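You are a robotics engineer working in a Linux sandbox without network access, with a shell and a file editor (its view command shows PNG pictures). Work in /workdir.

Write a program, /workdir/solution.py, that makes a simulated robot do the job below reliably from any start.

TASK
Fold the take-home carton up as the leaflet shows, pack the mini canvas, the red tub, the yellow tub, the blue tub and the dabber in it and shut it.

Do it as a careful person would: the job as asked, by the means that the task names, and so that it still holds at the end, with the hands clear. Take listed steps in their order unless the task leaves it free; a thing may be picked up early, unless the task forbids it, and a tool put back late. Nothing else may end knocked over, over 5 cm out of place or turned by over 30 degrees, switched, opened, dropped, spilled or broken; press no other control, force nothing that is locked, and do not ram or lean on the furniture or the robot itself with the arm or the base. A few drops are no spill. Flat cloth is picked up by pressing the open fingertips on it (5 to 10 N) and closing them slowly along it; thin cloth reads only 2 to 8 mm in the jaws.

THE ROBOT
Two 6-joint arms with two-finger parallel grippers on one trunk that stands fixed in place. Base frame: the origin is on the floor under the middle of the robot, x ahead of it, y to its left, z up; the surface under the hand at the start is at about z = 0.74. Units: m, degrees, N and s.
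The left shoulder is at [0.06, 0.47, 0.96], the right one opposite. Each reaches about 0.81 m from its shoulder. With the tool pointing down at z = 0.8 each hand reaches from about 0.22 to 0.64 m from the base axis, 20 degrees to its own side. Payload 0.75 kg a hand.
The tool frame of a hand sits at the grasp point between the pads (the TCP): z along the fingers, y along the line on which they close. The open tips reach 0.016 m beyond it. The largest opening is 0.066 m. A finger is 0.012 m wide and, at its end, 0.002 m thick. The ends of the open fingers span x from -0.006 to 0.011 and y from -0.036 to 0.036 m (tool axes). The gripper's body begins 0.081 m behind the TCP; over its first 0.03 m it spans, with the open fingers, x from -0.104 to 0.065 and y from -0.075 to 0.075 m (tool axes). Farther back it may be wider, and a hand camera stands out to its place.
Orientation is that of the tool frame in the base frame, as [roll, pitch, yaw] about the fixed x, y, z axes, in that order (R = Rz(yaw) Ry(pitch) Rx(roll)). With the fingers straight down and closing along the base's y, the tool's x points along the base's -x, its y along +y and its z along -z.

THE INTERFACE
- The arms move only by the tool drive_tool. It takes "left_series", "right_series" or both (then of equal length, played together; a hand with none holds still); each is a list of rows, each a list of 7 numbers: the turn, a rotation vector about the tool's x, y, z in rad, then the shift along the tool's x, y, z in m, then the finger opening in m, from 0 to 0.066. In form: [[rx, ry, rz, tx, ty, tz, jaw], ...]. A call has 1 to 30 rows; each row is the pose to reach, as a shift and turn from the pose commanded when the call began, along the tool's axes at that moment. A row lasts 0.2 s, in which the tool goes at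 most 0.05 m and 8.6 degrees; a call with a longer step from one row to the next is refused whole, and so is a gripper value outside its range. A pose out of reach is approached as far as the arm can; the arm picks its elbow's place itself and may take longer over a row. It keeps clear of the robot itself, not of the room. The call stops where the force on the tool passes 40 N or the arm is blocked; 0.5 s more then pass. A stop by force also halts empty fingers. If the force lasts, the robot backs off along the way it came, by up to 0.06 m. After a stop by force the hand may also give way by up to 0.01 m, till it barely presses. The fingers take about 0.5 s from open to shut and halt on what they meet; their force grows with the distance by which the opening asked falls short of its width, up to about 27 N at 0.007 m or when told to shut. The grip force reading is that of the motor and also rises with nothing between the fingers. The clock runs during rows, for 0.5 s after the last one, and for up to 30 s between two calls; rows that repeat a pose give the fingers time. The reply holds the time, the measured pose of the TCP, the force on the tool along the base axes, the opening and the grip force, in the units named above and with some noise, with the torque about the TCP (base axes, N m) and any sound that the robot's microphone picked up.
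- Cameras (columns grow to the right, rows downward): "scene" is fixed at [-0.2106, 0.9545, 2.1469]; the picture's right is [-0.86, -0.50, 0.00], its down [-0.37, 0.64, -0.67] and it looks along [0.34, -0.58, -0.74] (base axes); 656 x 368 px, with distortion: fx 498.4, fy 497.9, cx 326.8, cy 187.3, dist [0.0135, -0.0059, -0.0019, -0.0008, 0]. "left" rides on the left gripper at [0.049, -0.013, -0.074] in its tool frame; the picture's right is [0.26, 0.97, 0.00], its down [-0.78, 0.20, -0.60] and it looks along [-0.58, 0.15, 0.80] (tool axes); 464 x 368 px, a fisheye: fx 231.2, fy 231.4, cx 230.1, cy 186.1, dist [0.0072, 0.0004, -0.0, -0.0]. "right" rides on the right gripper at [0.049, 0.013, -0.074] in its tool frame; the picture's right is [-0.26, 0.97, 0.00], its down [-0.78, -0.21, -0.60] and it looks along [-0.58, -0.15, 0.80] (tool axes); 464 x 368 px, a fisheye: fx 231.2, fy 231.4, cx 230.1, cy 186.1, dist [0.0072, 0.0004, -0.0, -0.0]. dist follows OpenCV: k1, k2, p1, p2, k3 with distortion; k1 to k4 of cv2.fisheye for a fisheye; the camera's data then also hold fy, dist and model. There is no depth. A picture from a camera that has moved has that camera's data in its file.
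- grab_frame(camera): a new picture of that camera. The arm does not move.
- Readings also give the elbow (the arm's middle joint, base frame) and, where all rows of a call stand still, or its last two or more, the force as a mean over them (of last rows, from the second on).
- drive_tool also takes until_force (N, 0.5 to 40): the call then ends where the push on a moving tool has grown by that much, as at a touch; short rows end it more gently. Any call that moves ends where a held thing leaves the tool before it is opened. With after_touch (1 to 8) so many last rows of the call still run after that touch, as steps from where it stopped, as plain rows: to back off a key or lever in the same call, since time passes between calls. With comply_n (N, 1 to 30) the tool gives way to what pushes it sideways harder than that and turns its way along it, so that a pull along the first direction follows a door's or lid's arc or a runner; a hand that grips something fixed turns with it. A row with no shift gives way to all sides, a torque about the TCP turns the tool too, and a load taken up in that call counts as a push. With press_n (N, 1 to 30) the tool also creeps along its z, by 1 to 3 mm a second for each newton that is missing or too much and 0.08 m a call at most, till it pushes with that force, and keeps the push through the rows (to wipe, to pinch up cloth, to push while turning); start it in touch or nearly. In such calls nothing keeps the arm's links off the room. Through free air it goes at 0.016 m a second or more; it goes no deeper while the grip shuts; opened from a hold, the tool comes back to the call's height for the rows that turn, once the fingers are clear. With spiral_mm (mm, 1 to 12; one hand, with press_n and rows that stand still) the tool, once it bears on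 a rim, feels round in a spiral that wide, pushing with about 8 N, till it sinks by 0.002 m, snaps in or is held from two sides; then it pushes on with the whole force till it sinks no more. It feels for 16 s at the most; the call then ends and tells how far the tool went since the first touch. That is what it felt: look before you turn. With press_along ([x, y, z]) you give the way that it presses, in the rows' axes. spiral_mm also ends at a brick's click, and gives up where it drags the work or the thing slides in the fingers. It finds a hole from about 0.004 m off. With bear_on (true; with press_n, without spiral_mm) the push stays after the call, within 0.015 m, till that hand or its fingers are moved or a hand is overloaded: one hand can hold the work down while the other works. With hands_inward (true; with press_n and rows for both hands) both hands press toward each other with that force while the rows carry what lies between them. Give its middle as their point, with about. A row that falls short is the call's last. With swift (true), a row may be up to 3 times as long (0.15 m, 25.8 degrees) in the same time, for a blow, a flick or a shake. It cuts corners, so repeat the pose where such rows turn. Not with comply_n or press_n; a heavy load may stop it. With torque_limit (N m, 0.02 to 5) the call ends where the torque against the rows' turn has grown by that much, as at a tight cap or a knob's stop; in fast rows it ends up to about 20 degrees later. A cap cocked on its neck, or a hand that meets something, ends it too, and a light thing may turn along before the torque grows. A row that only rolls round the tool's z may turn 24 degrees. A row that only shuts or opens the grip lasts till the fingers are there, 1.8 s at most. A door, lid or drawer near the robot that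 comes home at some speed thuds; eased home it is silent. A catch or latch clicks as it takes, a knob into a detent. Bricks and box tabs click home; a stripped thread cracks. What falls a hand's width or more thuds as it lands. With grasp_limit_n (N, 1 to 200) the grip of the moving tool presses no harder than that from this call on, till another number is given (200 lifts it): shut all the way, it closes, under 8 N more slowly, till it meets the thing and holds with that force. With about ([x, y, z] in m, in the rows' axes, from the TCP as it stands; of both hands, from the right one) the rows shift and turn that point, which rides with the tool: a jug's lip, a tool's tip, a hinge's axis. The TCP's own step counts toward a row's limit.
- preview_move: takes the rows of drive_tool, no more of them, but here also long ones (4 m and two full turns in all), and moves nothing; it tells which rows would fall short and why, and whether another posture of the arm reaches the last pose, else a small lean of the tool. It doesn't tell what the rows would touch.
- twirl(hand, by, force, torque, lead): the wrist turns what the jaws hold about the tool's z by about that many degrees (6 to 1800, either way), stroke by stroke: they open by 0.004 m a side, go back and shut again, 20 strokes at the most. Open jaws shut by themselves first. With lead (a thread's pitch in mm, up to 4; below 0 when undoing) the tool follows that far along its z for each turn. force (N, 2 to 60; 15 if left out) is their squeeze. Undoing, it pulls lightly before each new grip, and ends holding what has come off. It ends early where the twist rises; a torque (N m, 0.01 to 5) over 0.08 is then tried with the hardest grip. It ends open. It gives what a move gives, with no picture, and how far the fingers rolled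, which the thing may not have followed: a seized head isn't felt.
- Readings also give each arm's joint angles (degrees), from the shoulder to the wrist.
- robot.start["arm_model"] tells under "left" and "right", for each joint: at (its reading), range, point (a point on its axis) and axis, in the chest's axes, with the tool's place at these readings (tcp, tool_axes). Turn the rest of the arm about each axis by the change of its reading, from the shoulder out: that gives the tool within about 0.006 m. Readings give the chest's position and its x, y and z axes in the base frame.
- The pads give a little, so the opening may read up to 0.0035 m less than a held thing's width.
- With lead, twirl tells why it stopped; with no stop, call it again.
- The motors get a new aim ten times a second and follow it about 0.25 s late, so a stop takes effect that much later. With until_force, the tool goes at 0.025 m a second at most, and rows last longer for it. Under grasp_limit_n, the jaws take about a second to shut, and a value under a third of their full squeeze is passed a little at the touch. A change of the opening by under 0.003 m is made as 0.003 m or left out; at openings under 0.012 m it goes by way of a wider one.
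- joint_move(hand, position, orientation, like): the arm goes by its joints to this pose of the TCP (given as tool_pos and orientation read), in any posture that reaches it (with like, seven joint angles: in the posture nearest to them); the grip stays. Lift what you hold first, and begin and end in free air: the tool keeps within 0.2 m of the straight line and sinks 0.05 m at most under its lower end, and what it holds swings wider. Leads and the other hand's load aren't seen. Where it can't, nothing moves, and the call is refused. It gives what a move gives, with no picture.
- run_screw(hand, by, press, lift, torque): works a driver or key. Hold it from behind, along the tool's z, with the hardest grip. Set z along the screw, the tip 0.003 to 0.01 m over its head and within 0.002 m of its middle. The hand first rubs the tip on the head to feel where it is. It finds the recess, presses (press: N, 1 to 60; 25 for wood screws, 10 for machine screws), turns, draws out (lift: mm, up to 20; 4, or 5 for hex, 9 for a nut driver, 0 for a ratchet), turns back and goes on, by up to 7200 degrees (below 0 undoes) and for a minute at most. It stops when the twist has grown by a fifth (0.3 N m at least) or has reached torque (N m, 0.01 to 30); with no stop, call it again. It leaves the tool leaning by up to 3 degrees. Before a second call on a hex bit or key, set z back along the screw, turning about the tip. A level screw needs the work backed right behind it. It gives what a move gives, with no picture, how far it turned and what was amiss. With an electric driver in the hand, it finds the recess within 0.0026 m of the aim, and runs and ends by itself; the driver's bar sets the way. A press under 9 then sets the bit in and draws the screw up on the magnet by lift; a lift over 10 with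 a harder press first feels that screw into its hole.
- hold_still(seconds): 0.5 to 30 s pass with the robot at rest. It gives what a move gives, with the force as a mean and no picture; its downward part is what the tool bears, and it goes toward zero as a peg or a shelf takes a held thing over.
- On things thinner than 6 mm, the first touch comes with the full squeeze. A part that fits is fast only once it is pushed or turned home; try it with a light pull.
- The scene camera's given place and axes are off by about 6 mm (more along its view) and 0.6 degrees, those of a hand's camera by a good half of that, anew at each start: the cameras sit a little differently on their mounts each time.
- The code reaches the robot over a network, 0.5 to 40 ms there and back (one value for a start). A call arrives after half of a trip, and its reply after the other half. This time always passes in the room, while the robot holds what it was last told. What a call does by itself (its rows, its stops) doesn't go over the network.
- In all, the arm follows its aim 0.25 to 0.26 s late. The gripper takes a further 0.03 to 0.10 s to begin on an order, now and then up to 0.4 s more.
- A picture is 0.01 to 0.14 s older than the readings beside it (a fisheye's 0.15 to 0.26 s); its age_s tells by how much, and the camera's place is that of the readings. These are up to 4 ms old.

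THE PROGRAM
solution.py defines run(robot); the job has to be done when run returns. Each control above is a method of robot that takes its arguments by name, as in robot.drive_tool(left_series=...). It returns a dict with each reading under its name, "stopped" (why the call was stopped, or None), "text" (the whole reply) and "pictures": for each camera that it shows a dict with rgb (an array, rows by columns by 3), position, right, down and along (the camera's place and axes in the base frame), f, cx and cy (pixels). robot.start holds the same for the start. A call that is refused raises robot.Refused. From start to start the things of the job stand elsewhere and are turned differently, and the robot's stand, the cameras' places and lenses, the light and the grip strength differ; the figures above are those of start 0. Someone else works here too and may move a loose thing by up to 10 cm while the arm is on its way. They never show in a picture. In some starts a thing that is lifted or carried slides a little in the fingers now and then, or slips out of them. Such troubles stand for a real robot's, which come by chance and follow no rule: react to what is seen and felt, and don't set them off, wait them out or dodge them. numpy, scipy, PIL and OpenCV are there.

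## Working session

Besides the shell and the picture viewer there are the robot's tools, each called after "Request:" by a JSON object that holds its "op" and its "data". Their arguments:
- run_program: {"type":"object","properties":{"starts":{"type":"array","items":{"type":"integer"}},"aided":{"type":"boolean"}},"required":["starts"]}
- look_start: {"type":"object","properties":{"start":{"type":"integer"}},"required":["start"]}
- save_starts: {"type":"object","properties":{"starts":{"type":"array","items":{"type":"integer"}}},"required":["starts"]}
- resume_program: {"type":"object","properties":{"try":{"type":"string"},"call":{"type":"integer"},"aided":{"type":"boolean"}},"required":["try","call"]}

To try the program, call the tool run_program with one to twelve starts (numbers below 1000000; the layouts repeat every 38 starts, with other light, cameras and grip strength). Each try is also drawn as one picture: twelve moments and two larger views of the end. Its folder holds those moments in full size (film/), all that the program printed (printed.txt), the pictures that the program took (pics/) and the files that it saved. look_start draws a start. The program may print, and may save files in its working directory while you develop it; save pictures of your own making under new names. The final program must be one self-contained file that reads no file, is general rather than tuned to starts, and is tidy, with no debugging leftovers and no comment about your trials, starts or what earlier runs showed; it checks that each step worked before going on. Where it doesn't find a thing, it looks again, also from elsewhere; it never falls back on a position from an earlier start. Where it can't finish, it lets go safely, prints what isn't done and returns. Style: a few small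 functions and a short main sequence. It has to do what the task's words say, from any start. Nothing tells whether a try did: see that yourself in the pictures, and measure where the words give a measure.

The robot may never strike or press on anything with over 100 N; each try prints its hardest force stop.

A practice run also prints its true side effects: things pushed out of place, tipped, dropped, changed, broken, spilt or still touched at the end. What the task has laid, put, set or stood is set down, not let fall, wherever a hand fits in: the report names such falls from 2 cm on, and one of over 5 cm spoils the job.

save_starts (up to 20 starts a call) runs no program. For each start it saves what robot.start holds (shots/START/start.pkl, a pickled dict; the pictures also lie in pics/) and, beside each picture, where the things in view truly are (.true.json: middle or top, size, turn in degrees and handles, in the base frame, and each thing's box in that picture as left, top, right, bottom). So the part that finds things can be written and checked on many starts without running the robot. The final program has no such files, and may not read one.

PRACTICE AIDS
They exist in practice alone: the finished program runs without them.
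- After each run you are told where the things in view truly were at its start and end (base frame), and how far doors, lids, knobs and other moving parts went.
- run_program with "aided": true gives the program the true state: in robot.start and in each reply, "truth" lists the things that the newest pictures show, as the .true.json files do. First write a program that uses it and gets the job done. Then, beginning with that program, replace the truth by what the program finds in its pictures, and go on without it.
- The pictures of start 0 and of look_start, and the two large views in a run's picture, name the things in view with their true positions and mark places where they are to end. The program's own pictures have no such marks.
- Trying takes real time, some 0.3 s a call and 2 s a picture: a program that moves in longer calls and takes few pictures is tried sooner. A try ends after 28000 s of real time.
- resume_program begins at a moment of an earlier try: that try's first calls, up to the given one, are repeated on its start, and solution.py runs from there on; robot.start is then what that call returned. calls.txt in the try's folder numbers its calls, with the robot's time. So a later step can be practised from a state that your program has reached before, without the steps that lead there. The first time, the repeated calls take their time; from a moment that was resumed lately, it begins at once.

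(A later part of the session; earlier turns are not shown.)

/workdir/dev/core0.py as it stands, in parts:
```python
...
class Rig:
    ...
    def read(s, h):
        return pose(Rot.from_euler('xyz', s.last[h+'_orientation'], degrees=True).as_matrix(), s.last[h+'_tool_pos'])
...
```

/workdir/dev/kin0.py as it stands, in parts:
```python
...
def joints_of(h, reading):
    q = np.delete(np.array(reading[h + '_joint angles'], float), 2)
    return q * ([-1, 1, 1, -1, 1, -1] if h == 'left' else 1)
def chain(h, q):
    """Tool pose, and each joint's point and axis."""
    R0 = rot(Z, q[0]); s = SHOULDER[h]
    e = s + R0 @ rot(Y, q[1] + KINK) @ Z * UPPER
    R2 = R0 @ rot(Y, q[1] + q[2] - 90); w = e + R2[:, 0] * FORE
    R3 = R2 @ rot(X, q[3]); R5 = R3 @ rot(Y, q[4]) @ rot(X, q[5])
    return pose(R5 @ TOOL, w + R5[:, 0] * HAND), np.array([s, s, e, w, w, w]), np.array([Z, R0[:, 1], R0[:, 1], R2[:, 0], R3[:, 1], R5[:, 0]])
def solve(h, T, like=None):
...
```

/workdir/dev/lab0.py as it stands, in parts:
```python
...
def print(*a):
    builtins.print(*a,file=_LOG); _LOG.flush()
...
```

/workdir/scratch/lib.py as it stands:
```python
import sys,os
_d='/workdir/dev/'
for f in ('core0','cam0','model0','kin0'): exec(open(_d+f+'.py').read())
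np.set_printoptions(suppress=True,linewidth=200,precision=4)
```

View /workdir/scratch/a.png

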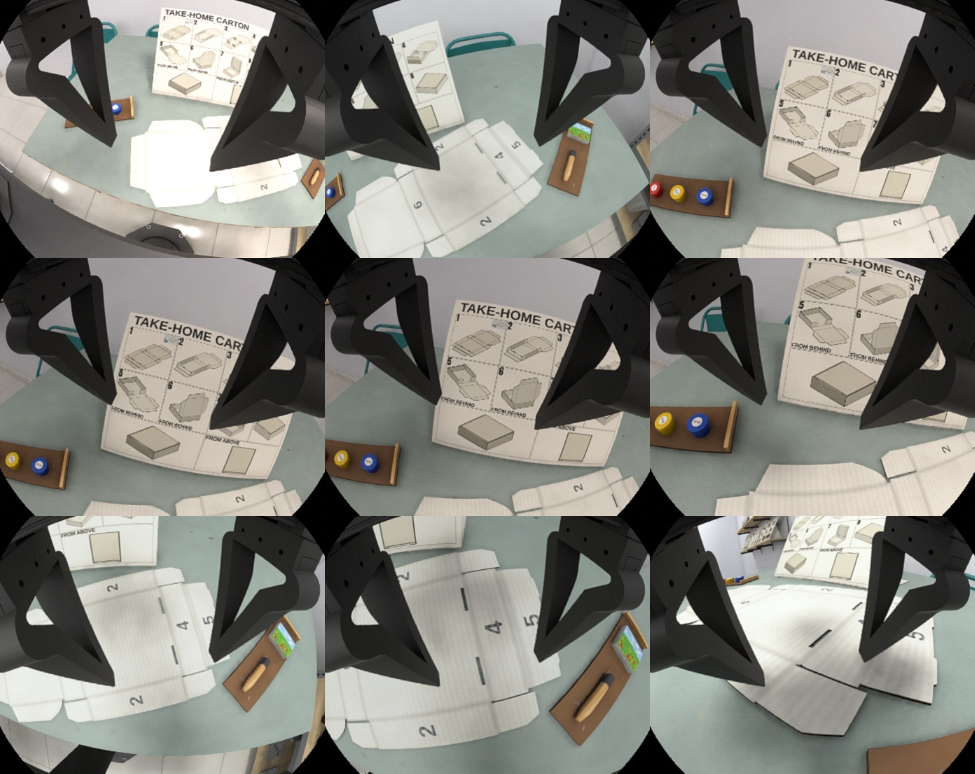

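```bash
cd /workdir; cat scratch/armfit.py; cat > scratch/t.py <<'E'
exec(open('/workdir/scratch/lib.py').read())
import glob
for r in ('016','017','018'):
    S=pickle.load(open(glob.glob(f'/workdir/runs/{r}*')[0]+'/states.pkl','rb'))
    for n,b in S.items():
        s=pickle.loads(b); L=s['last']; h='right'
        q=joints_of(h,L); qc=solve(h,s['cmd'][h],q)[0]; T,P,A=chain(h,q)
        F=np.array(L[h+'_wrist_force']);M=np.array(L[h+'_ft_torque'])
        tau=(A*(np.cross(T[:3,3]-P,F)+M)).sum(1)
        if n>8: print(r,n,'q',q.round(0),'dq',(q-qc).round(1),'tau',tau.round(2),'dp',((T-s['cmd'][h])[:3,3]*1000).round(0),F.round(0))
E
python3 scratch/t.py
```

```text
exec(open('/workdir/scratch/lib.py').read())
import glob
D=[]
for f in sorted(glob.glob('runs/0*/states.pkl')):
    S=pickle.load(open(f,'rb')); prev=None
    for n in sorted(S):
        s=pickle.loads(S[n]); r=s['last']
        if prev is not None and r['clock']==prev['clock']: continue
        for h in HANDS:
            if prev is None or prev[h+'_tool_pos']==r[h+'_tool_pos']: continue
            q=joints_of(h,r); T,P,A=chain(h,q)
            Tr=pose(Rot.from_euler('xyz',r[h+'_orientation'],degrees=True).as_matrix(),r[h+'_tool_pos'])
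            J=np.vstack([np.cross(A,T[:3,3]-P).T,A.T])
            e=np.r_[s['cmd'][h][:3,3]-Tr[:3,3],Rot.from_matrix(s['cmd'][h][:3,:3]@Tr[:3,:3].T).as_rotvec()]
            if np.linalg.norm(e)<1e-6 or abs(q[4])<20: continue
            dq=np.linalg.solve(J,e); tau=-J.T@np.r_[r[h+'_wrist_force'],r[h+'_ft_torque']]
            D.append(np.r_[dq,tau,q,q-joints_of(h,prev)])
        prev=r
D=np.array(D); print(D.shape)
for j in range(6):
    A=np.c_[D[:,j],np.ones(len(D))]; w=np.ones(len(D))
    for _ in range(10):
        k=np.linalg.lstsq(A*w[:,None],D[:,6+j]*w,rcond=None)[0]; r=D[:,6+j]-A@k; w=1/np.sqrt(1+(r/(2*np.median(abs(r))))**2)
    up=D[:,18+j]>3; dn=D[:,18+j]<-3
    print(j,'kp',k.round(2),'res',np.median(abs(r)).round(3),'tau after +move',np.median(D[up,6+j]).round(2),'after -move',np.median(D[dn,6+j]).round(2),'dq deg',np.degrees(np.median(D[up,j])).round(2),np.degrees(np.median(D[dn,j])).round(2))
016 9 q [  70.   29.  127. -113.   37.   83.] dq [ 0.1  1.1 -0.8  0.5  0.8 -1. ] tau [ 1.05  1.59 -0.84 -0.4  -0.76 -0.1 ] dp [ 2.  1. -4.] [ 1.  6. -6.]
016 10 q [  70.   34.  127. -122.   39.   94.] dq [-0.   0.1 -0.1  0.   0.1 -0. ] tau [ 0.05 -1.48 -1.21 -0.27  0.42 -0.06] dp [ 1.  0. -0.] [1. 2. 3.]
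016 11 q [  62.   40.  122. -135.   36.  100.] dq [ 0.5 -0.   1.1 -0.6  0.8  1. ] tau [ 0.71 -1.29  0.46 -0.02  0.24 -0.02] dp [-6. -3. -2.] [-4. -2.  4.]
016 12 q [  62.   40.  120. -135.   35.  100.] dq [ 0.6  0.2  0.9 -1.2  0.7  1.8] tau [ 0.14 -0.83  1.55  0.29  0.14  0.06] dp [-7. -1. -3.] [-4. -5.  5.]
016 13 q [  62.   40.  120. -135.   35.  100.] dq [ 0.6  0.2  0.9 -1.2  0.7  1.8] tau [ 0.14 -0.83  1.55  0.29  0.14  0.06] dp [-7. -1. -3.] [-4. -5.  5.]
016 14 q [  62.   33.  122. -129.   31.   92.] dq [ 0.7  1.4  0.1 -1.5  0.7  2.2] tau [ 0.74  2.48 -0.32 -0.13 -0.74  0.08] dp [-6.  2. -9.] [ 2.  5. -8.]
016 15 q [  64.   35.  123. -129.   35.   95.] dq [-0.2 -0.1 -0.  -0.9  0.5  0.5] tau [-0.49 -1.89 -1.6  -0.39  0.94 -0.3 ] dp [2. 1. 2.] [2. 1. 3.]
016 16 q [  64.   35.  123. -129.   35.   95.] dq [-0.2 -0.1 -0.  -0.9  0.5  0.5] tau [-0.49 -1.89 -1.6  -0.39  0.94 -0.3 ] dp [2. 1. 2.] [2. 1. 3.]
016 17 q [  53.   30.  118. -141.    2.  107.] dq [ 0.4 -0.3  0.5 -2.9  1.2  2.7] tau [ 0.02 -2.88 -0.74 -0.24  0.64 -0.24] dp [-1.  1.  2.] [-2. -2.  7.]
016 18 q [  60.   32.  122. -132.   22.   98.] dq [ 0.1 -0.4 -0.2 -1.5  0.6  1.2] tau [-0.68 -2.8  -2.57 -0.39  1.26 -0.23] dp [2. 5. 6.] [3. 2. 4.]
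016 19 q [  61.   32.  123. -130.   22.   97.] dq [ 0.1  1.1  0.2 -1.9  0.3  2.5] tau [-0.27  1.84 -0.58  0.02 -0.3   0.08] dp [-3. -2. -9.] [ 4.  4. -6.]
016 20 q [  61.   32.  123. -130.   22.   97.] dq [ 0.1  1.1  0.2 -1.9  0.3  2.5] tau [-0.27  1.84 -0.58  0.02 -0.3   0.08] dp [-3. -2. -9.] [ 4.  4. -6.]
016 21 q [  61.   32.  122. -132.   22.   98.] dq [ 0.7 -0.4  0.7 -1.9  1.   1.2] tau [ 0.78 -3.48 -0.17 -0.34  0.69 -0.36] dp [-4.  2.  3.] [-5. -4. 10.]
016 22 q [  53.   29.  118. -146.    2.  111.] dq [ 0.   0.1 -0.2  1.8 -0.1 -1.8] tau [-0.05 -4.97 -0.92 -0.24  0.84 -0.25] dp [ 0.  1. -0.] [-4. -5. 13.]
016 23 q [  53.   29.  118. -146.    2.  111.] dq [ 0.   0.1 -0.2  1.8 -0.1 -1.8] tau [-0.05 -4.97 -0.92 -0.24  0.84 -0.25] dp [ 0.  1. -0.] [-4. -5. 13.]
017 20 q [  61.   32.  123. -130.   22.   97.] dq [ 0.1  1.1  0.2 -1.9  0.3  2.5] tau [-0.27  1.84 -0.58  0.02 -0.3   0.08] dp [-3. -2. -9.] [ 4.  4. -6.]
017 21 q [ 62.  35. 102. -41.  38.  10.] dq [ 0.2 -0.2  1.4 -1.1 -0.9  1.5] tau [-1.24  0.07  2.34  0.22  1.44  0.08] dp [-4. -4. -4.] [-3. -8.  3.]
017 22 q [ 62.  35. 102. -41.  38.  10.] dq [ 0.2 -0.2  1.4 -1.1 -0.9  1.5] tau [-1.24  0.07  2.34  0.22  1.44  0.08] dp [-4. -4. -4.] [-3. -8.  3.]
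017 23 q [ 62.  36. 101. -42.  37.  11.] dq [ 0.7 -0.7  1.1 -1.  -0.2  1. ] tau [-0.08 -2.74  0.91 -0.09  1.52 -0.02] dp [-5. -0.  2.] [-5. -6.  9.]
017 24 q [ 54.  37.  92.  -9.  42. -24.] dq [ 0.8 -1.1  1.  -0.5 -0.8  0.5] tau [ 0.55 -3.52  0.97 -0.11  1.48 -0.06] dp [-5.  4.  5.] [-7. -7. 11.]
017 25 q [ 63.  37. 100. -45.  37.  14.] dq [ 0.3 -0.  -0.3  0.5 -0.5 -0.2] tau [ 0.36 -2.42 -2.27 -0.43 -0.66  0.01] dp [-2.  5.  1.] [1. 3. 3.]
017 26 q [ 63.  37. 101. -46.  37.  15.] dq [ 0.2  0.6  0.6 -0.7 -0.7  0.9] tau [ 0.48  0.08 -1.61 -0.24 -0.87 -0.05] dp [-3. -2. -7.] [ 3.  5. -2.]
017 27 q [ 63.  37. 101. -46.  37.  15.] dq [ 0.2  0.6  0.6 -0.7 -0.7  0.9] tau [ 0.48  0.08 -1.61 -0.24 -0.87 -0.05] dp [-3. -2. -7.] [ 3.  5. -2.]
017 28 q [ 63.  37. 101. -46.  36.  15.] dq [ 0.4 -0.3  0.8 -0.6 -0.4  0.8] tau [ 0.41 -2.47 -0.33 -0.18  0.68 -0.03] dp [-4. -1. -1.] [-3. -2.  7.]
017 29 q [ 47.  44.  82.  10.  57. -43.] dq [ 0.   0.1 -0.1 -0.  -0.   0.1] tau [-0.19 -0.97 -2.51  0.13 -1.42 -0.01] dp [ 0.  0. -0.] [ 5.  6. -1.]
017 30 q [ 54.  39.  91.  -9.  44. -25.] dq [-0.   1.1 -0.5 -0.1  0.4 -0.3] tau [ 0.82  0.08 -2.95  0.03 -1.92 -0.07] dp [-0. -1. -7.] [ 5.  9. -4.]
017 31 q [ 54.  39.  91.  -9.  44. -24.] dq [-0.1  0.9 -0.2 -0.5  0.1  0.3] tau [-0.03  1.28 -1.22 -0.06 -1.22 -0.02] dp [ 1. -3. -6.] [ 4.  5. -5.]
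017 32 q [ 54.  39.  91.  -9.  44. -24.] dq [-0.1  0.9 -0.2 -0.5  0.1  0.3] tau [-0.03  1.28 -1.22 -0.06 -1.22 -0.02] dp [ 1. -3. -6.] [ 4.  5. -5.]
017 33 q [ 54.  39.  91.  -9.  44. -24.] dq [ 0.   0.1 -0.1 -0.5  0.6  0.3] tau [-0.06 -0.12  0.3  -0.04  0.29 -0.07] dp [ 0. -2. -0.] [-0. -1.  1.]
017 34 q [ 39.  62.  52.  26.  92. -51.] dq [ 0.3 -0.9  1.2 -0.3 -0.6  0.3] tau [ 1.71  1.39  3.5  -0.24  2.78  0.01] dp [-2.  1.  2.] [-12.  -9.   3.]
017 35 q [ 48.  44.  81.   9.  57. -42.] dq [-0.2  0.9 -0.3  0.3  0.1 -0.5] tau [-0.13  0.07 -2.94  0.08 -2.13 -0.07] dp [-1. -1. -7.] [ 7.  8. -4.]
017 36 q [ 48.  44.  81.   8.  57. -41.] dq [-0.   0.9 -0.1 -0.4 -0.2  0.3] tau [-0.4   0.69 -1.99 -0.07 -1.79 -0.09] dp [-0. -2. -8.] [ 6.  6. -5.]
017 37 q [ 48.  44.  81.   8.  57. -41.] dq [-0.   0.9 -0.1 -0.4 -0.2  0.3] tau [-0.4   0.69 -1.99 -0.07 -1.79 -0.09] dp [-0. -2. -8.] [ 6.  6. -5.]
017 38 q [ 48.  44.  81.   8.  57. -41.] dq [-0.1  0.3 -0.2 -0.4  0.2  0.4] tau [-0.76 -0.14 -1.28 -0.28 -0.83 -0.03] dp [ 1. -2. -2.] [ 4.  2. -1.]
017 39 q [ 38.  70.  40.  31. 102. -50.] dq [-0.   0.2 -0.4 -0.1  0.2  0. ] tau [ 2.28  1.81  3.84 -0.25  3.51 -0.02] dp [ 1. -0. -1.] [-16. -11.   4.]
017 40 q [ 42.  53.  67.  19.  75. -50.] dq [-0.4  1.6 -1.2  0.2  0.8 -0.5] tau [-0.37 -0.03 -3.14  0.26 -2.66 -0.06] dp [ 1. -2. -9.] [ 9.  9. -5.]
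017 41 q [ 43.  52.  67.  19.  76. -49.] dq [ 0.6  0.9 -0.2  0.4  1.   0.3] tau [0.75 0.46 1.5  0.14 1.19 0.13] dp [-9.  1. -6.] [-4. -2.  1.]
017 42 q [ 43.  52.  67.  19.  76. -49.] dq [ 0.6  0.9 -0.2  0.4  1.   0.3] tau [0.75 0.46 1.5  0.14 1.19 0.13] dp [-9.  1. -6.] [-4. -2.  1.]
017 43 q [ 43.  46.  67.  15.  77. -47.] dq [-0.2  1.5 -0.2  0.1  0.1 -0.4] tau [-0.26  0.88 -1.14 -0.02 -1.47 -0.07] dp [ -1.  -3. -12.] [ 5.  4. -4.]
017 44 q [ 43.  46.  67.  15.  77. -47.] dq [-0.2  1.3 -0.2 -0.   0.1 -0.4] tau [-0.19  1.   -1.18  0.07 -1.54 -0.04] dp [ -0.  -2. -11.] [ 5.  5. -4.]
018 14 q [  62.   33.  122. -129.   31.   92.] dq [ 0.7  1.4  0.1 -1.5  0.7  2.2] tau [ 0.74  2.48 -0.32 -0.13 -0.74  0.08] dp [-6.  2. -9.] [ 2.  5. -8.]
018 15 q [ 64.  34. 107. -62.  40.  31.] dq [-0.  -0.3  1.2 -0.7 -0.7  1.1] tau [-1.09  0.34  2.51  0.54  1.2   0.05] dp [-3. -4. -3.] [-3. -7.  2.]
018 16 q [ 67.  36. 107. -64.  41.  37.] dq [-0.1 -0.2  0.  -0.5 -0.   0.3] tau [ 0.21 -1.9  -1.49 -0.75  0.23 -0.23] dp [1. 1. 2.] [1. 2. 4.]
018 17 q [ 43.  42.  81.  16.  64. -48.] dq [-0.9 -2.8  0.6  0.  -0.4 -0.3] tau [ -1.07 -10.34  -2.33  -0.49   2.35   0.08] dp [11. -0. 21.] [-5. -9. 25.]
018 18 q [ 54.  34.  97.  -9.  40. -24.] dq [-0.2 -0.9 -0.5  0.2 -0.5 -0.8] tau [-0.2  -7.4  -5.42 -0.82 -1.23 -0.17] dp [ 6.  6. 10.] [ 4.  4. 14.]
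018 19 q [ 54.  35.  98.  -9.  40. -22.] dq [ 0.1 -0.1  0.4  0.  -0.6  0.3] tau [-0.49 -1.24 -0.6  -0.19 -0.02 -0.04] dp [-1.  1. -0.] [ 1. -1.  3.]
018 20 q [ 54.  35.  98.  -9.  40. -22.] dq [ 0.1 -0.1  0.4  0.  -0.6  0.3] tau [-0.49 -1.24 -0.6  -0.19 -0.02 -0.04] dp [-1.  1. -0.] [ 1. -1.  3.]
018 21 q [ 54.  36.  98.  -9.  40. -22.] dq [ 0.2 -0.1  0.6  0.  -0.4  0.3] tau [-0.26 -1.13 -0.34 -0.13  0.17 -0.05] dp [-3. -0. -1.] [ 0. -1.  3.]
018 22 q [ 55.  35.  98. -10.  39. -22.] dq [ 0.7 -1.1  0.9 -0.3 -0.7  0.5] tau [-0.36 -5.17 -0.25 -0.3   1.23  0.11] dp [-5.  3.  6.] [-5. -7. 14.]
018 23 q [ 36.  60.  55.  30.  94. -54.] dq [-0.8 -2.6  0.3  1.2  0.4  0.2] tau [ -1.48 -10.06  -2.38   0.7    3.36   0.46] dp [ 8.  2. 22.] [-4. -8. 24.]
018 24 q [ 46.  41.  84.  14.  60. -46.] dq [-0.1 -1.4 -0.   1.1  0.5 -1. ] tau [-0.63 -8.49 -4.17  0.14  0.34  0.06] dp [ 1.  4. 12.] [ 1. -1. 18.]
018 25 q [ 46.  42.  84.  13.  59. -46.] dq [ 0.1 -0.2  0.4  0.5 -0.3 -0.6] tau [-0.15 -1.17 -0.81  0.05 -0.08 -0.08] dp [-2.  1.  0.] [1. 0. 2.]
018 26 q [ 46.  42.  84.  13.  59. -46.] dq [ 0.1 -0.2  0.4  0.5 -0.3 -0.6] tau [-0.15 -1.17 -0.81  0.05 -0.08 -0.08] dp [-2.  1.  0.] [1. 0. 2.]
018 27 q [ 47.  35.  86.   9.  62. -41.] dq [-0.2  1.   0.6  0.7 -0.6 -0.7] tau [-0.51 -0.39 -3.1   0.01 -2.15 -0.06] dp [ -3.  -2. -10.] [ 8.  7. -2.]
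018 28 q [ 47.  35.  86.   8.  62. -41.] dq [-0.1  0.9  0.7  0.6 -0.5 -0.6] tau [-0.15  0.14 -2.47  0.08 -1.91 -0.08] dp [ -4.  -2. -10.] [ 6.  7. -3.]
```

```bash
cd /workdir; for r in 009 010 011 012 013; do echo == $r; cat runs/$r*/log.txt 2>/dev/null | cut -c1-190 | tail -22; done; cat dev/e6.py
```

```text
== 009
mount left 0.057531860192293414 [[0.25701, -0.7745, -0.57801, 0.0479], [0.96641, 0.20646, 0.15306, -0.0107], [0.00079, -0.59793, 0.80155, -0.07097], [0.0, 0.0, 0.0, 1.0]]
mount right 0.053944636105270435 [[-0.25369, -0.77685, -0.57632, 0.04302], [0.96728, -0.20232, -0.15307, 0.0102], [0.00231, -0.5963, 0.80276, -0.0722], [0.0, 0.0, 0.0, 1.0]]
see right hover 217 219 0.25 [ 1.3  1.  -1.5] [-0.3 -1.   3.8] sd [0.5 1.6 1. ] 
see right hover 160 164 0.23 [ 1.1  0.9 -0.1] [ 0.5 -1.3  2.2] sd [0.3 2.  0.9] 
above t=6.9 tip [-74.4 -19.6   6.1] F [2. 3. 2.] {} [0.418, -0.075, 0.741] 2.0 0 
[-142.3  -19.5    3.2]
down t=7.7 tip [-74.  -18.8   4.7] F [ 0. -2. 11.] {} [0.418, -0.075, 0.741] 2.0 0 
see right down 189 193 0.26 [ 1.   0.8 -0.1] [-1.1 -2.4  1.2] sd [0.3 2.3 1. ] 
down t=7.7 tip [-75.6 -19.8   3.7] F [ 0. -2. 11.] {} [0.418, -0.075, 0.741] 2.0 0 
[-143.6  -19.9    0.7]
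close 0.0605 4.7 t=13.8 tip [-78.2 -19.3   3.8] F [-0. -1. 11.] {} [0.418, -0.075, 0.741] 2.0 0 
roll 0.0605 4.9 t=14.5 tip [-141.   -19.8    3.3] F [-4. -6.  9.] {'sideL': 3.2} [0.418, -0.075, 0.741] 2.0 0 
roll 0.0605 5.2 t=15.2 tip [-140.9  -20.1    6.7] F [-4. -6.  9.] {'sideL': 6.3} [0.418, -0.075, 0.741] 2.0 0 
roll 0.0489 0.1 t=16.4 tip [-130.7  -19.7    8.8] F [-3. -5.  8.] {} [0.415, -0.076, 0.742] 2.0 0 
roll 0.0375 0.5 t=17.2 tip [-120.9  -21.4    9.6] F [-3. -5.  6.] {} [0.411, -0.077, 0.741] 1.0 0 
roll 0.0259 0.5 t=18.1 tip [-111.3  -20.9    9. ] F [-4. -4.  6.] {} [0.406, -0.078, 0.741] 1.0 0 
roll 0.0113 0.1 t=19.1 tip [-102.2  -21.6    7.1] F [-3. -5.  2.] {} [0.402, -0.079, 0.742] 0.0 0 
open t=21.0 tip [-85.6 -20.5   2.7] F [-5. -3. 10.] {} [0.419, -0.07, 0.741] 2.0 0 
== 010
mount left 0.057531860192293414 [[0.25701, -0.7745, -0.57801, 0.0479], [0.96641, 0.20646, 0.15306, -0.0107], [0.00079, -0.59793, 0.80155, -0.07097], [0.0, 0.0, 0.0, 1.0]]
mount right 0.053944636105270435 [[-0.25369, -0.77685, -0.57632, 0.04302], [0.96728, -0.20232, -0.15307, 0.0102], [0.00231, -0.5963, 0.80276, -0.0722], [0.0, 0.0, 0.0, 1.0]]
see right hover 224 227 0.23 [ 1.2  1.1 -2.1] [-0.6 -1.   5.8] sd [0.5 1.5 1. ] 
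see right hover 159 163 0.24 [ 1.   0.8 -0.1] [ 0.8 -1.2  3.1] sd [0.3 2.  0.9] 
#8 above t=6.8 tip [-73.8 -18.2   8. ] F [2. 2. 2.] {} [0.418, -0.075, 0.741] 2.0 0 
[-141.7  -18.4    3.8]
#9 down t=7.6 tip [-74.  -17.3   6.8] F [-1. -4. 15.] {} [0.418, -0.075, 0.741] 2.0 0 
#10 close 0.0481 5.0 t=13.7 tip [-88.6 -16.3   5.7] F [-5. -5. 14.] {} [0.419, -0.074, 0.742] 2.0 0 
#11 roll 0.0332 0.0 t=15.2 tip [-123.3  -20.9   22.4] F [-6. -6.  5.] {} [0.419, -0.073, 0.741] 2.0 0 
#13 open t=17.2 tip [-91.7 -19.7   3.4] F [-5. -4. 12.] {} [0.427, -0.068, 0.741] 3.0 0 
== 011
#35 away t=46.8 tip [-83.9 -25.2  19.4] F [ 2.  3. -4.] {} [0.415, -0.071, 0.742] 2.0 0 
--- tilt 2 depth 10 grip 7 step 7 n 5 lean 0
see right hover 169 173 0.25 [1.1 1.1 0.9] [-0.6 -4.  -0.6] sd [0.3 2.2 1. ] 
#42 down t=51.5 tip [-146.6  -20.2   -1.1] F [-1. -4. 14.] {} [0.415, -0.071, 0.742] 2.0 0 
#43 close 0.0581 6.6 t=57.2 tip [-80.5 -21.1   1.9] F [-3. -5. 13.] {} [0.414, -0.071, 0.741] 1.0 0 
#44 roll 0.0418 0.1 t=58.8 tip [-119.8  -25.2   24.7] F [-6. -6.  5.] {} [0.409, -0.071, 0.741] 1.0 0 
#45 open t=59.5 tip [-82.2 -24.6  -0.1] F [2. 2. 6.] {} [0.413, -0.068, 0.741] 1.0 0 
#46 away t=60.8 tip [-83.1 -27.   17.7] F [ 5.  6. -5.] {} [0.413, -0.068, 0.742] 1.0 0 
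--- tilt 2 depth 6 grip 2 step 7 n 2 lean 0
see right hover 163 166 0.24 [1.  1.  0.4] [ 0.2 -2.9  0.5] sd [0.3 2.1 1. ] 
#53 down t=65.9 tip [-146.   -20.4    0.2] F [ 1. -1.  9.] {} [0.413, -0.068, 0.742] 1.0 0 
#54 close 0.0464 3.5 t=71.6 tip [-90.7 -20.3   3. ] F [-0.  0.  6.] {} [0.414, -0.068, 0.741] 0.0 0 
#55 roll 0.034 0.8 t=73.0 tip [-129.3  -23.1    9.4] F [-2. -6.  5.] {'sideL': 0.8} [0.412, -0.068, 0.741] 0.0 0 
#56 open t=74.2 tip [-93.7 -22.    2.4] F [-1. -2.  1.] {} [0.422, -0.065, 0.741] 1.0 0 
#57 away t=75.5 tip [-95.4 -24.9  22.9] F [ 4.  5. -5.] {} [0.421, -0.066, 0.741] 1.0 0 
--- tilt 2 depth 8 grip 4 step 7 n 3 lean 25
see right hover 180 183 0.22 [ 0.7 -0.7 -0.4] [ 4.2 -5.8  1.3] sd [0.4 3.3 0.9] 
#64 down t=80.7 tip [-146.1  -18.1    1.9] F [-5. -7. 15.] {} [0.422, -0.065, 0.741] 1.0 0 
#65 close 0.0586 3.2 t=86.4 tip [-80.7 -17.4   4.6] F [-4. -5. 11.] {} [0.423, -0.065, 0.741] 1.0 0 
#66 roll 0.0432 0.2 t=88.0 tip [-125.8  -22.5   18.6] F [-2. -3.  4.] {'sideL': 0.8} [0.42, -0.064, 0.741] 0.0 0 
#67 open t=88.7 tip [-83.3 -22.4   3.7] F [1. 2. 0.] {'sideL': 0.8} [0.426, -0.06, 0.742] 1.0 0 
#68 away t=90.1 tip [-83.5 -24.3  26.4] F [ 4.  5. -5.] {'sideL': 0.8} [0.425, -0.061, 0.742] 1.0 0 
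== 012
mount left 0.057531860192293414 [[0.25701, -0.7745, -0.57801, 0.0479], [0.96641, 0.20646, 0.15306, -0.0107], [0.00079, -0.59793, 0.80155, -0.07097], [0.0, 0.0, 0.0, 1.0]]
mount right 0.053944636105270435 [[-0.25369, -0.77685, -0.57632, 0.04302], [0.96728, -0.20232, -0.15307, 0.0102], [0.00231, -0.5963, 0.80276, -0.0722], [0.0, 0.0, 0.0, 1.0]]
see right hover 158 158 0.21 [ 1.6  1.1 -0.9] [-1.  -1.6  5.5] sd [0.8 1.4 0.3] 
#5 press t=5.5 tip [-17.4  39.8   7.9] F [ -8. -11.  13.] {} [0.419, -0.074, 0.741] 2.0 0 
#6 dragged t=7.0 tip [-22.1  40.    8.6] F [11.  5.  9.] {} [0.394, -0.076, 0.741] 1.0 0 
see right hover 164 178 0.3 [ 0.3  1.7 -0.2] [ 0.7 -0.8 -0. ] sd [0.5 2.2 0.9] 
   !! ["right hand out of reach, approached as far as the arm can: row 1 (row 1: the arm would meet the robot's body; short by 0.01 m and 0.0 degrees)"]
   !! ["right hand out of reach, approached as far as the arm can: row 1 (row 1: the arm would meet the robot's body; short by 0.004 m and 0.0 degrees)"]
#12 down t=11.6 tip [-136.7  -15.6    1.1] F [2. 0. 6.] {'sideL': -2.7} [0.375, -0.084, 0.748] 1.0 3 
#13 close 0.0559 0.0 t=12.5 tip [-77.1 -16.1   9.4] F [2. 2. 3.] {'sideL': -3.2} [0.376, -0.083, 0.75] 1.0 4 
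#15 roll 0.0559 0.2 t=13.2 tip [-81.1 -17.5   7.2] F [-3. -6.  3.] {'sideL': -0.7} [0.376, -0.084, 0.742] 1.0 0 
#16 roll 0.0529 0.0 t=13.9 tip [-80.9 -18.    7. ] F [-4. -7.  2.] {'sideL': -0.7} [0.376, -0.084, 0.742] 1.0 0 
#17 roll 0.0529 0.0 t=14.6 tip [-81.4 -17.8   7.5] F [-4. -6.  3.] {'sideL': -0.7} [0.376, -0.084, 0.742] 1.0 0 
#19 roll 0.05 0.1 t=15.8 tip [-82.7 -16.    7.7] F [-5. -6.  3.] {'sideL': -0.7} [0.376, -0.084, 0.742] 1.0 0 
#20 roll 0.047 0.1 t=17.0 tip [-82.  -16.4   7.4] F [-6. -6.  3.] {'sideL': -0.7} [0.376, -0.084, 0.742] 1.0 0 
#21 roll 0.044 0.1 t=18.2 tip [-83.  -16.1   6.7] F [-5. -6.  3.] {'sideL': -0.7} [0.376, -0.084, 0.742] 1.0 0 
#22 roll 0.04 0.1 t=19.4 tip [-83.4 -15.7   7.1] F [-6. -6.  3.] {'sideL': -0.7} [0.376, -0.084, 0.742] 1.0 0 
#24 roll 0.034 0.0 t=20.6 tip [-83.9 -15.2   7.9] F [-6. -6.  3.] {'sideL': -0.7} [0.376, -0.084, 0.742] 1.0 0 
#25 roll 0.0278 0.1 t=21.8 tip [-83.  -16.3   7.7] F [-5. -7.  4.] {'sideL': -0.7} [0.376, -0.084, 0.742] 1.0 0 
#26 roll 0.02 0.0 t=23.1 tip [-84.  -15.6   7.1] F [-6. -6.  2.] {'sideL': -0.7} [0.376, -0.084, 0.742] 1.0 0 
#27 roll 0.0119 0.0 t=24.2 tip [-83.9 -15.6   7.5] F [-5. -7.  2.] {'sideL': -0.7} [0.376, -0.084, 0.742] 1.0 0 
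== 013
   !! ['right hand out of reach, approached as far as the arm can: row 1 (row 1: joint 2 at its end (1 is at the shoulder); short by 0.002 m and 4.0 degrees)']
#48 roll 40 gap 52.9 grip 0.0 M [0.3  0.17 0.02] t=36.3 tip [ 113.8 -144.6   25.9] F [12.  8.  7.] {} [0.421, -0.071, 0.742] 2.0 0 
#50 free t=38.6 tip [ 107.3 -157.    56. ] F [ 0.  0. -5.] {} [0.419, -0.07, 0.742] 2.0 0 
#51 free t=38.6 tip [ 107.3 -157.    56. ] F [ 0.  0. -5.] {} [0.419, -0.07, 0.742] 2.0 0 
see right inner 41 41 0.12 [ 1.   0.9 -0.2] [ 0.3 -4.1  1.8] sd [4.6 3.3 5.5] BAD
see right inner 31 33 0.28 [ 1.   0.9 -0.2] [ 0.3 -4.1  1.8] sd [5.7 3.  5.3] BAD
#59 inner hover t=43.8 tip [  -1.  -201.4    4.5] F [ 1. -1.  3.] {} [0.419, -0.07, 0.742] 2.0 0 
#60 inner down gap 65.6 grip 0.0 M [-0.15  0.27  0.06] t=44.5 tip [  -0.8 -201.3    4.4] F [-3. -3. 15.] {} [0.419, -0.07, 0.742] 2.0 0 
#61 inner close gap 61.6 grip 4.5 M [-0.09  0.29  0.01] t=45.4 tip [  -0.5 -198.1    4.4] F [-4. -3. 14.] {} [0.419, -0.07, 0.742] 2.0 0 
#62 inner press gap 61.6 grip 5.1 M [-0.36  0.43  0.  ] t=46.1 tip [  -0.3 -198.2    4.4] F [-6. -3. 23.] {} [0.419, -0.07, 0.742] 2.0 0 
#63 roll 4 gap 58.6 grip 0.0 M [0.73 0.11 0.17] t=46.8 tip [   0.1 -196.4    8. ] F [-9. -7. 21.] {} [0.419, -0.07, 0.742] 2.0 0 
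#64 roll 8 gap 58.3 grip 0.1 M [0.64 0.08 0.18] t=47.5 tip [   0.9 -194.5   12.6] F [-9. -8. 21.] {} [0.419, -0.07, 0.742] 2.0 0 
#65 roll 12 gap 58.3 grip 0.1 M [0.68 0.09 0.12] t=48.2 tip [   1.2 -193.9   17.2] F [-8. -6. 20.] {} [0.419, -0.07, 0.742] 2.0 0 
#67 roll 16 gap 58.3 grip 0.0 M [0.58 0.05 0.18] t=49.1 tip [   1.9 -192.8   22.1] F [-6. -6. 18.] {} [0.419, -0.07, 0.742] 2.0 0 
#68 roll 20 gap 58.1 grip 0.2 M [0.58 0.07 0.03] t=49.9 tip [   2.5 -191.5   26.2] F [-6. -5. 19.] {} [0.419, -0.07, 0.742] 2.0 0 
#69 roll 24 gap 57.8 grip 0.1 M [0.54 0.09 0.04] t=50.5 tip [   2.9 -189.6   30.3] F [-6. -6. 19.] {} [0.419, -0.07, 0.742] 2.0 0 
#70 roll 28 gap 52.4 grip 0.1 M [0.51 0.06 0.03] t=51.8 tip [   2.2 -183.2   32.7] F [-4. -4. 20.] {} [0.42, -0.071, 0.742] 2.0 0 
#72 roll 32 gap 52.1 grip 0.1 M [0.53 0.16 0.05] t=52.5 tip [   2.4 -180.7   36.7] F [-4. -2. 19.] {} [0.42, -0.071, 0.742] 2.0 0 
#73 roll 36 gap 52.1 grip 0.0 M [0.44 0.1  0.04] t=53.3 tip [   2.7 -178.3   40.2] F [-3. -3. 18.] {} [0.42, -0.071, 0.742] 2.0 0 
#74 roll 40 gap 52.1 grip 0.1 M [ 0.46  0.1  -0.02] t=54.0 tip [   2.8 -175.9   43.3] F [-3. -2. 17.] {} [0.42, -0.071, 0.742] 2.0 0 
#76 free t=56.3 tip [  -0.1 -186.4   77.2] F [ 7.  8. -4.] {} [0.417, -0.071, 0.742] 2.0 0 
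#77 free t=56.3 tip [  -0.1 -186.4   77.2] F [ 7.  8. -4.] {} [0.417, -0.071, 0.742] 2.0 0 
def pinch_lift(g,name,edge,out,press,gaps,h='right',step=4,skip=()):
    """edge: carton point (mm) on the edge, out: azimuth of its outward normal"""
    G=lambda: f'gap {g.last[h+"_finger_gap"]*1000:.1f} grip {g.last[h+"_grasp_force"]} M {(g.C[:3,:3].T@g.last[h+"_ft_torque"]).round(2)}'
    o=rot(Z,out)@X
    cands=[lean(out+s,0,0) for s in(90,-90)]
    R=min(cands,key=lambda R:abs(solve(h,g.at([*edge,0],R,tip()))[0][5]))
    so=1 if R[:,1]@o>0 else -1
    p=np.array([*edge,0.])+o*4; po=tip(so,0.066)
    g.put(h,g.at(p+[0,0,25],R,po),jaw=0.066,n=0); g.see(h,name,skip)
    g.put(h,g.at(p+[0,0,7],R,po),n=2); g.see(h,name,skip); g.put(h,g.at(p+[0,0,6],R,po),n=1)
    g.state(name+' hover',h,po)
    g.shift(h,[0,0,-8]); g.state(name+' down '+G(),h,po)
    g.go(h,jaw=0.060,quiet=True); g.state(name+' close '+G(),h,tip(so,0.06))
    g.shift(h,[0,0,-press]); g.state(name+' press '+G(),h,tip(so,0.06))
    ax=g.C[:3,:3]@np.cross(o,Z)
    for k,gp in enumerate(gaps):
        T=g.cmd[h]; c=apply(T,tip(-so,g.jaw[h]))+[0,0,press/1000]; Q=rot(ax,step)
        T=pose(Q,c-Q@c)@T@pose(np.eye(3),[0,-so*(g.jaw[h]-gp)/2,0])
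        g.play({h:[T]},{h:gp},quiet=True); g.state(f'roll {k*step+step} '+G(),h,tip(so,gp))
        if k in (2,6): g.snap(h,name+' roll')
    g.play({h:[pose(g.cmd[h][:3,:3],g.cmd[h][:3,3]+[0,0,press/1000])]},{h:0.066},quiet=True)
    g.shift(h,[0,0,50],v=0.02); g.state('free',h,po); g.snap(h,'free'); g.state('free',h,po)
def main(g):
    pinch_lift(g,'side',[-140,-20],180,6,[.060,.057,.057,.057,.057,.057,.054,.054,.054,.054])
    pinch_lift(g,'ear',[113,-152],-90,2,[.060,.057,.057,.057,.057,.057,.057,.057,.054,.054],skip=('sideL','fearL','bearL'))
    pinch_lift(g,'inner',[0,-196],-90,5,[.060,.057,.057,.057,.057,.057,.054,.054,.054,.054],skip=('sideL','fearL','bearL','fearR'))
```

```bash
cd /workdir; python3 - <<'E'
import mujoco
print(mujoco.__version__); print(mujoco.mj_multiRay.__doc__); print(mujoco.mj_geomDistance.__doc__)
print([x for x in dir(mujoco.mjtEnableBit) if x.startswith('mj')],[x for x in dir(mujoco.mjtDisableBit) if x.startswith('mj')])
import pickle
s=pickle.load(open('shots/3/start.pkl','rb'))
print(s.keys()); print(s['text']); print(s['arm_model']['right'])
E
nproc; python3 -c "import numba" 
```

```text
3.10.0
mj_multiRay(m: mujoco._structs.MjModel, d: mujoco._structs.MjData, pnt: typing.Annotated[numpy.typing.NDArray[numpy.float64], "[3, 1]"], vec: typing.Annotated[numpy.typing.NDArray[numpy.float64], "[m, 1]"], geomgroup: typing.Annotated[numpy.typing.NDArray[numpy.uint8], "[6, 1]"] | None, flg_static: bool, bodyexclude: typing.SupportsInt | typing.SupportsIndex, geomid: typing.Annotated[numpy.typing.NDArray[numpy.int32], "[m, 1]", "flags.writeable"], dist: typing.Annotated[numpy.typing.NDArray[numpy.float64], "[m, 1]", "flags.writeable"], normal: typing.Annotated[numpy.typing.NDArray[numpy.float64], "[m, 1]", "flags.writeable"] | None, nray: typing.SupportsInt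 | typing.SupportsIndex, cutoff: typing.SupportsFloat | typing.SupportsIndex) -> None

Intersect multiple rays emanating from a single point, compute normals if given. Similar semantics to mj_ray, but vec, normal and dist are arrays. Geoms further than cutoff are ignored.

mj_geomDistance(m: mujoco._structs.MjModel, d: mujoco._structs.MjData, geom1: typing.SupportsInt | typing.SupportsIndex, geom2: typing.SupportsInt | typing.SupportsIndex, distmax: typing.SupportsFloat | typing.SupportsIndex, fromto: typing.Annotated[numpy.typing.NDArray[numpy.float64], "[m, n]", "flags.writeable", "flags.c_contiguous"] | None) -> float

Return smallest signed distance between two geoms and optionally segment from geom1 to geom2.

['mjENBL_DIAGEXACT', 'mjENBL_ENERGY', 'mjENBL_FWDINV', 'mjENBL_INVDISCRETE', 'mjENBL_OVERRIDE', 'mjENBL_SLEEP', 'mjNENABLE'] ['mjDSBL_ACTUATION', 'mjDSBL_AUTORESET', 'mjDSBL_CLAMPCTRL', 'mjDSBL_CONSTRAINT', 'mjDSBL_CONTACT', 'mjDSBL_DAMPER', 'mjDSBL_EQUALITY', 'mjDSBL_EULERDAMP', 'mjDSBL_FILTERPARENT', 'mjDSBL_FRICTIONLOSS', 'mjDSBL_GRAVITY', 'mjDSBL_ISLAND', 'mjDSBL_LIMIT', 'mjDSBL_MIDPHASE', 'mjDSBL_MULTICCD', 'mjDSBL_NATIVECCD', 'mjDSBL_REFSAFE', 'mjDSBL_SENSOR', 'mjDSBL_SPRING', 'mjDSBL_WARMSTART', 'mjNDISABLE']
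dict_keys(['stopped', 'text', 'clock', 'left_tool_pos', 'left_orientation', 'left_wrist_force', 'left_ft_torque', 'left_finger_gap', 'left_grasp_force', 'left_joint angles', 'left_elbow', 'right_tool_pos', 'right_orientation', 'right_wrist_force', 'right_ft_torque', 'right_finger_gap', 'right_grasp_force', 'right_joint angles', 'right_elbow', 'chest position', 'chest axes', 'pictures', 'arm_model'])
clock: 0.0
left_tool_pos: [0.3345, 0.1134, 0.9741]
left_orientation: [179.0, -0.8, 179.8]
left_wrist_force: [0.3, -0.7, 0.5]
left_ft_torque: [0.02, 0.01, 0.01]
left_finger_gap: 0.0661
left_grasp_force: 0.1
left_joint angles: [52.4, 20.0, 0.0, 79.2, 0.1, 82.1, 52.2]
left_elbow: [0.1569, 0.3442, 1.222]
right_tool_pos: [0.3986, -0.2328, 0.9806]
right_orientation: [-179.3, -1.0, -179.7]
right_wrist_force: [-1.1, -0.2, 0.5]
right_ft_torque: [-0.01, 0.02, -0.01]
right_finger_gap: 0.0661
right_grasp_force: 0.1
right_joint angles: [35.1, 12.6, 0.0, 88.9, 0.0, 79.8, 34.7]
right_elbow: [0.161, -0.3991, 1.2398]
chest position: [0.0, -0.0002, 0.9599]
chest axes: [[1.0, 0.0, 0.0], [0.0, 1.0, 0.0], [0.0, 0.0, 1.0]]
{'at': [35.07, 12.57, 0.0, 88.91, -0.04, 79.77, 34.74], 'range': [[-175.0, 175.0], [-104.0, 70.0], [0.0, 0.0], [2.0, 178.0], [-175.0, 175.0], [-105.0, 126.0], [-175.0, 175.0]], 'point': [[0.06, -0.47, -0.0481], [0.06, -0.47, 0.0], [0.06, -0.47, 0.0], [0.161, -0.3991, 0.2799], [0.3214, -0.2865, 0.2401], [0.4016, -0.2302, 0.2202], [0.3998, -0.2316, 0.1155]], 'axis': [[0.0, 0.0, 1.0], [-0.5745, 0.8185, 0.0], [0.0, 0.0, 0.0], [-0.5745, 0.8185, 0.0], [0.8021, 0.563, -0.1989], [-0.5746, 0.8184, -0.0007], [-0.0173, -0.013, -0.9998]], 'slides': [False, False, False, False, False, False, False], 'tcp': [0.3983, -0.2328, 0.0205], 'tool_axes': [[-0.9999, -0.0049, 0.0166], [-0.0051, 0.9999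, -0.013], [-0.0165, -0.013, -0.9998]]}
2Traceback (most recent call last):
  File "<string>", line 1, in <module>
    import numba
ModuleNotFoundError: No module named 'numba'
```

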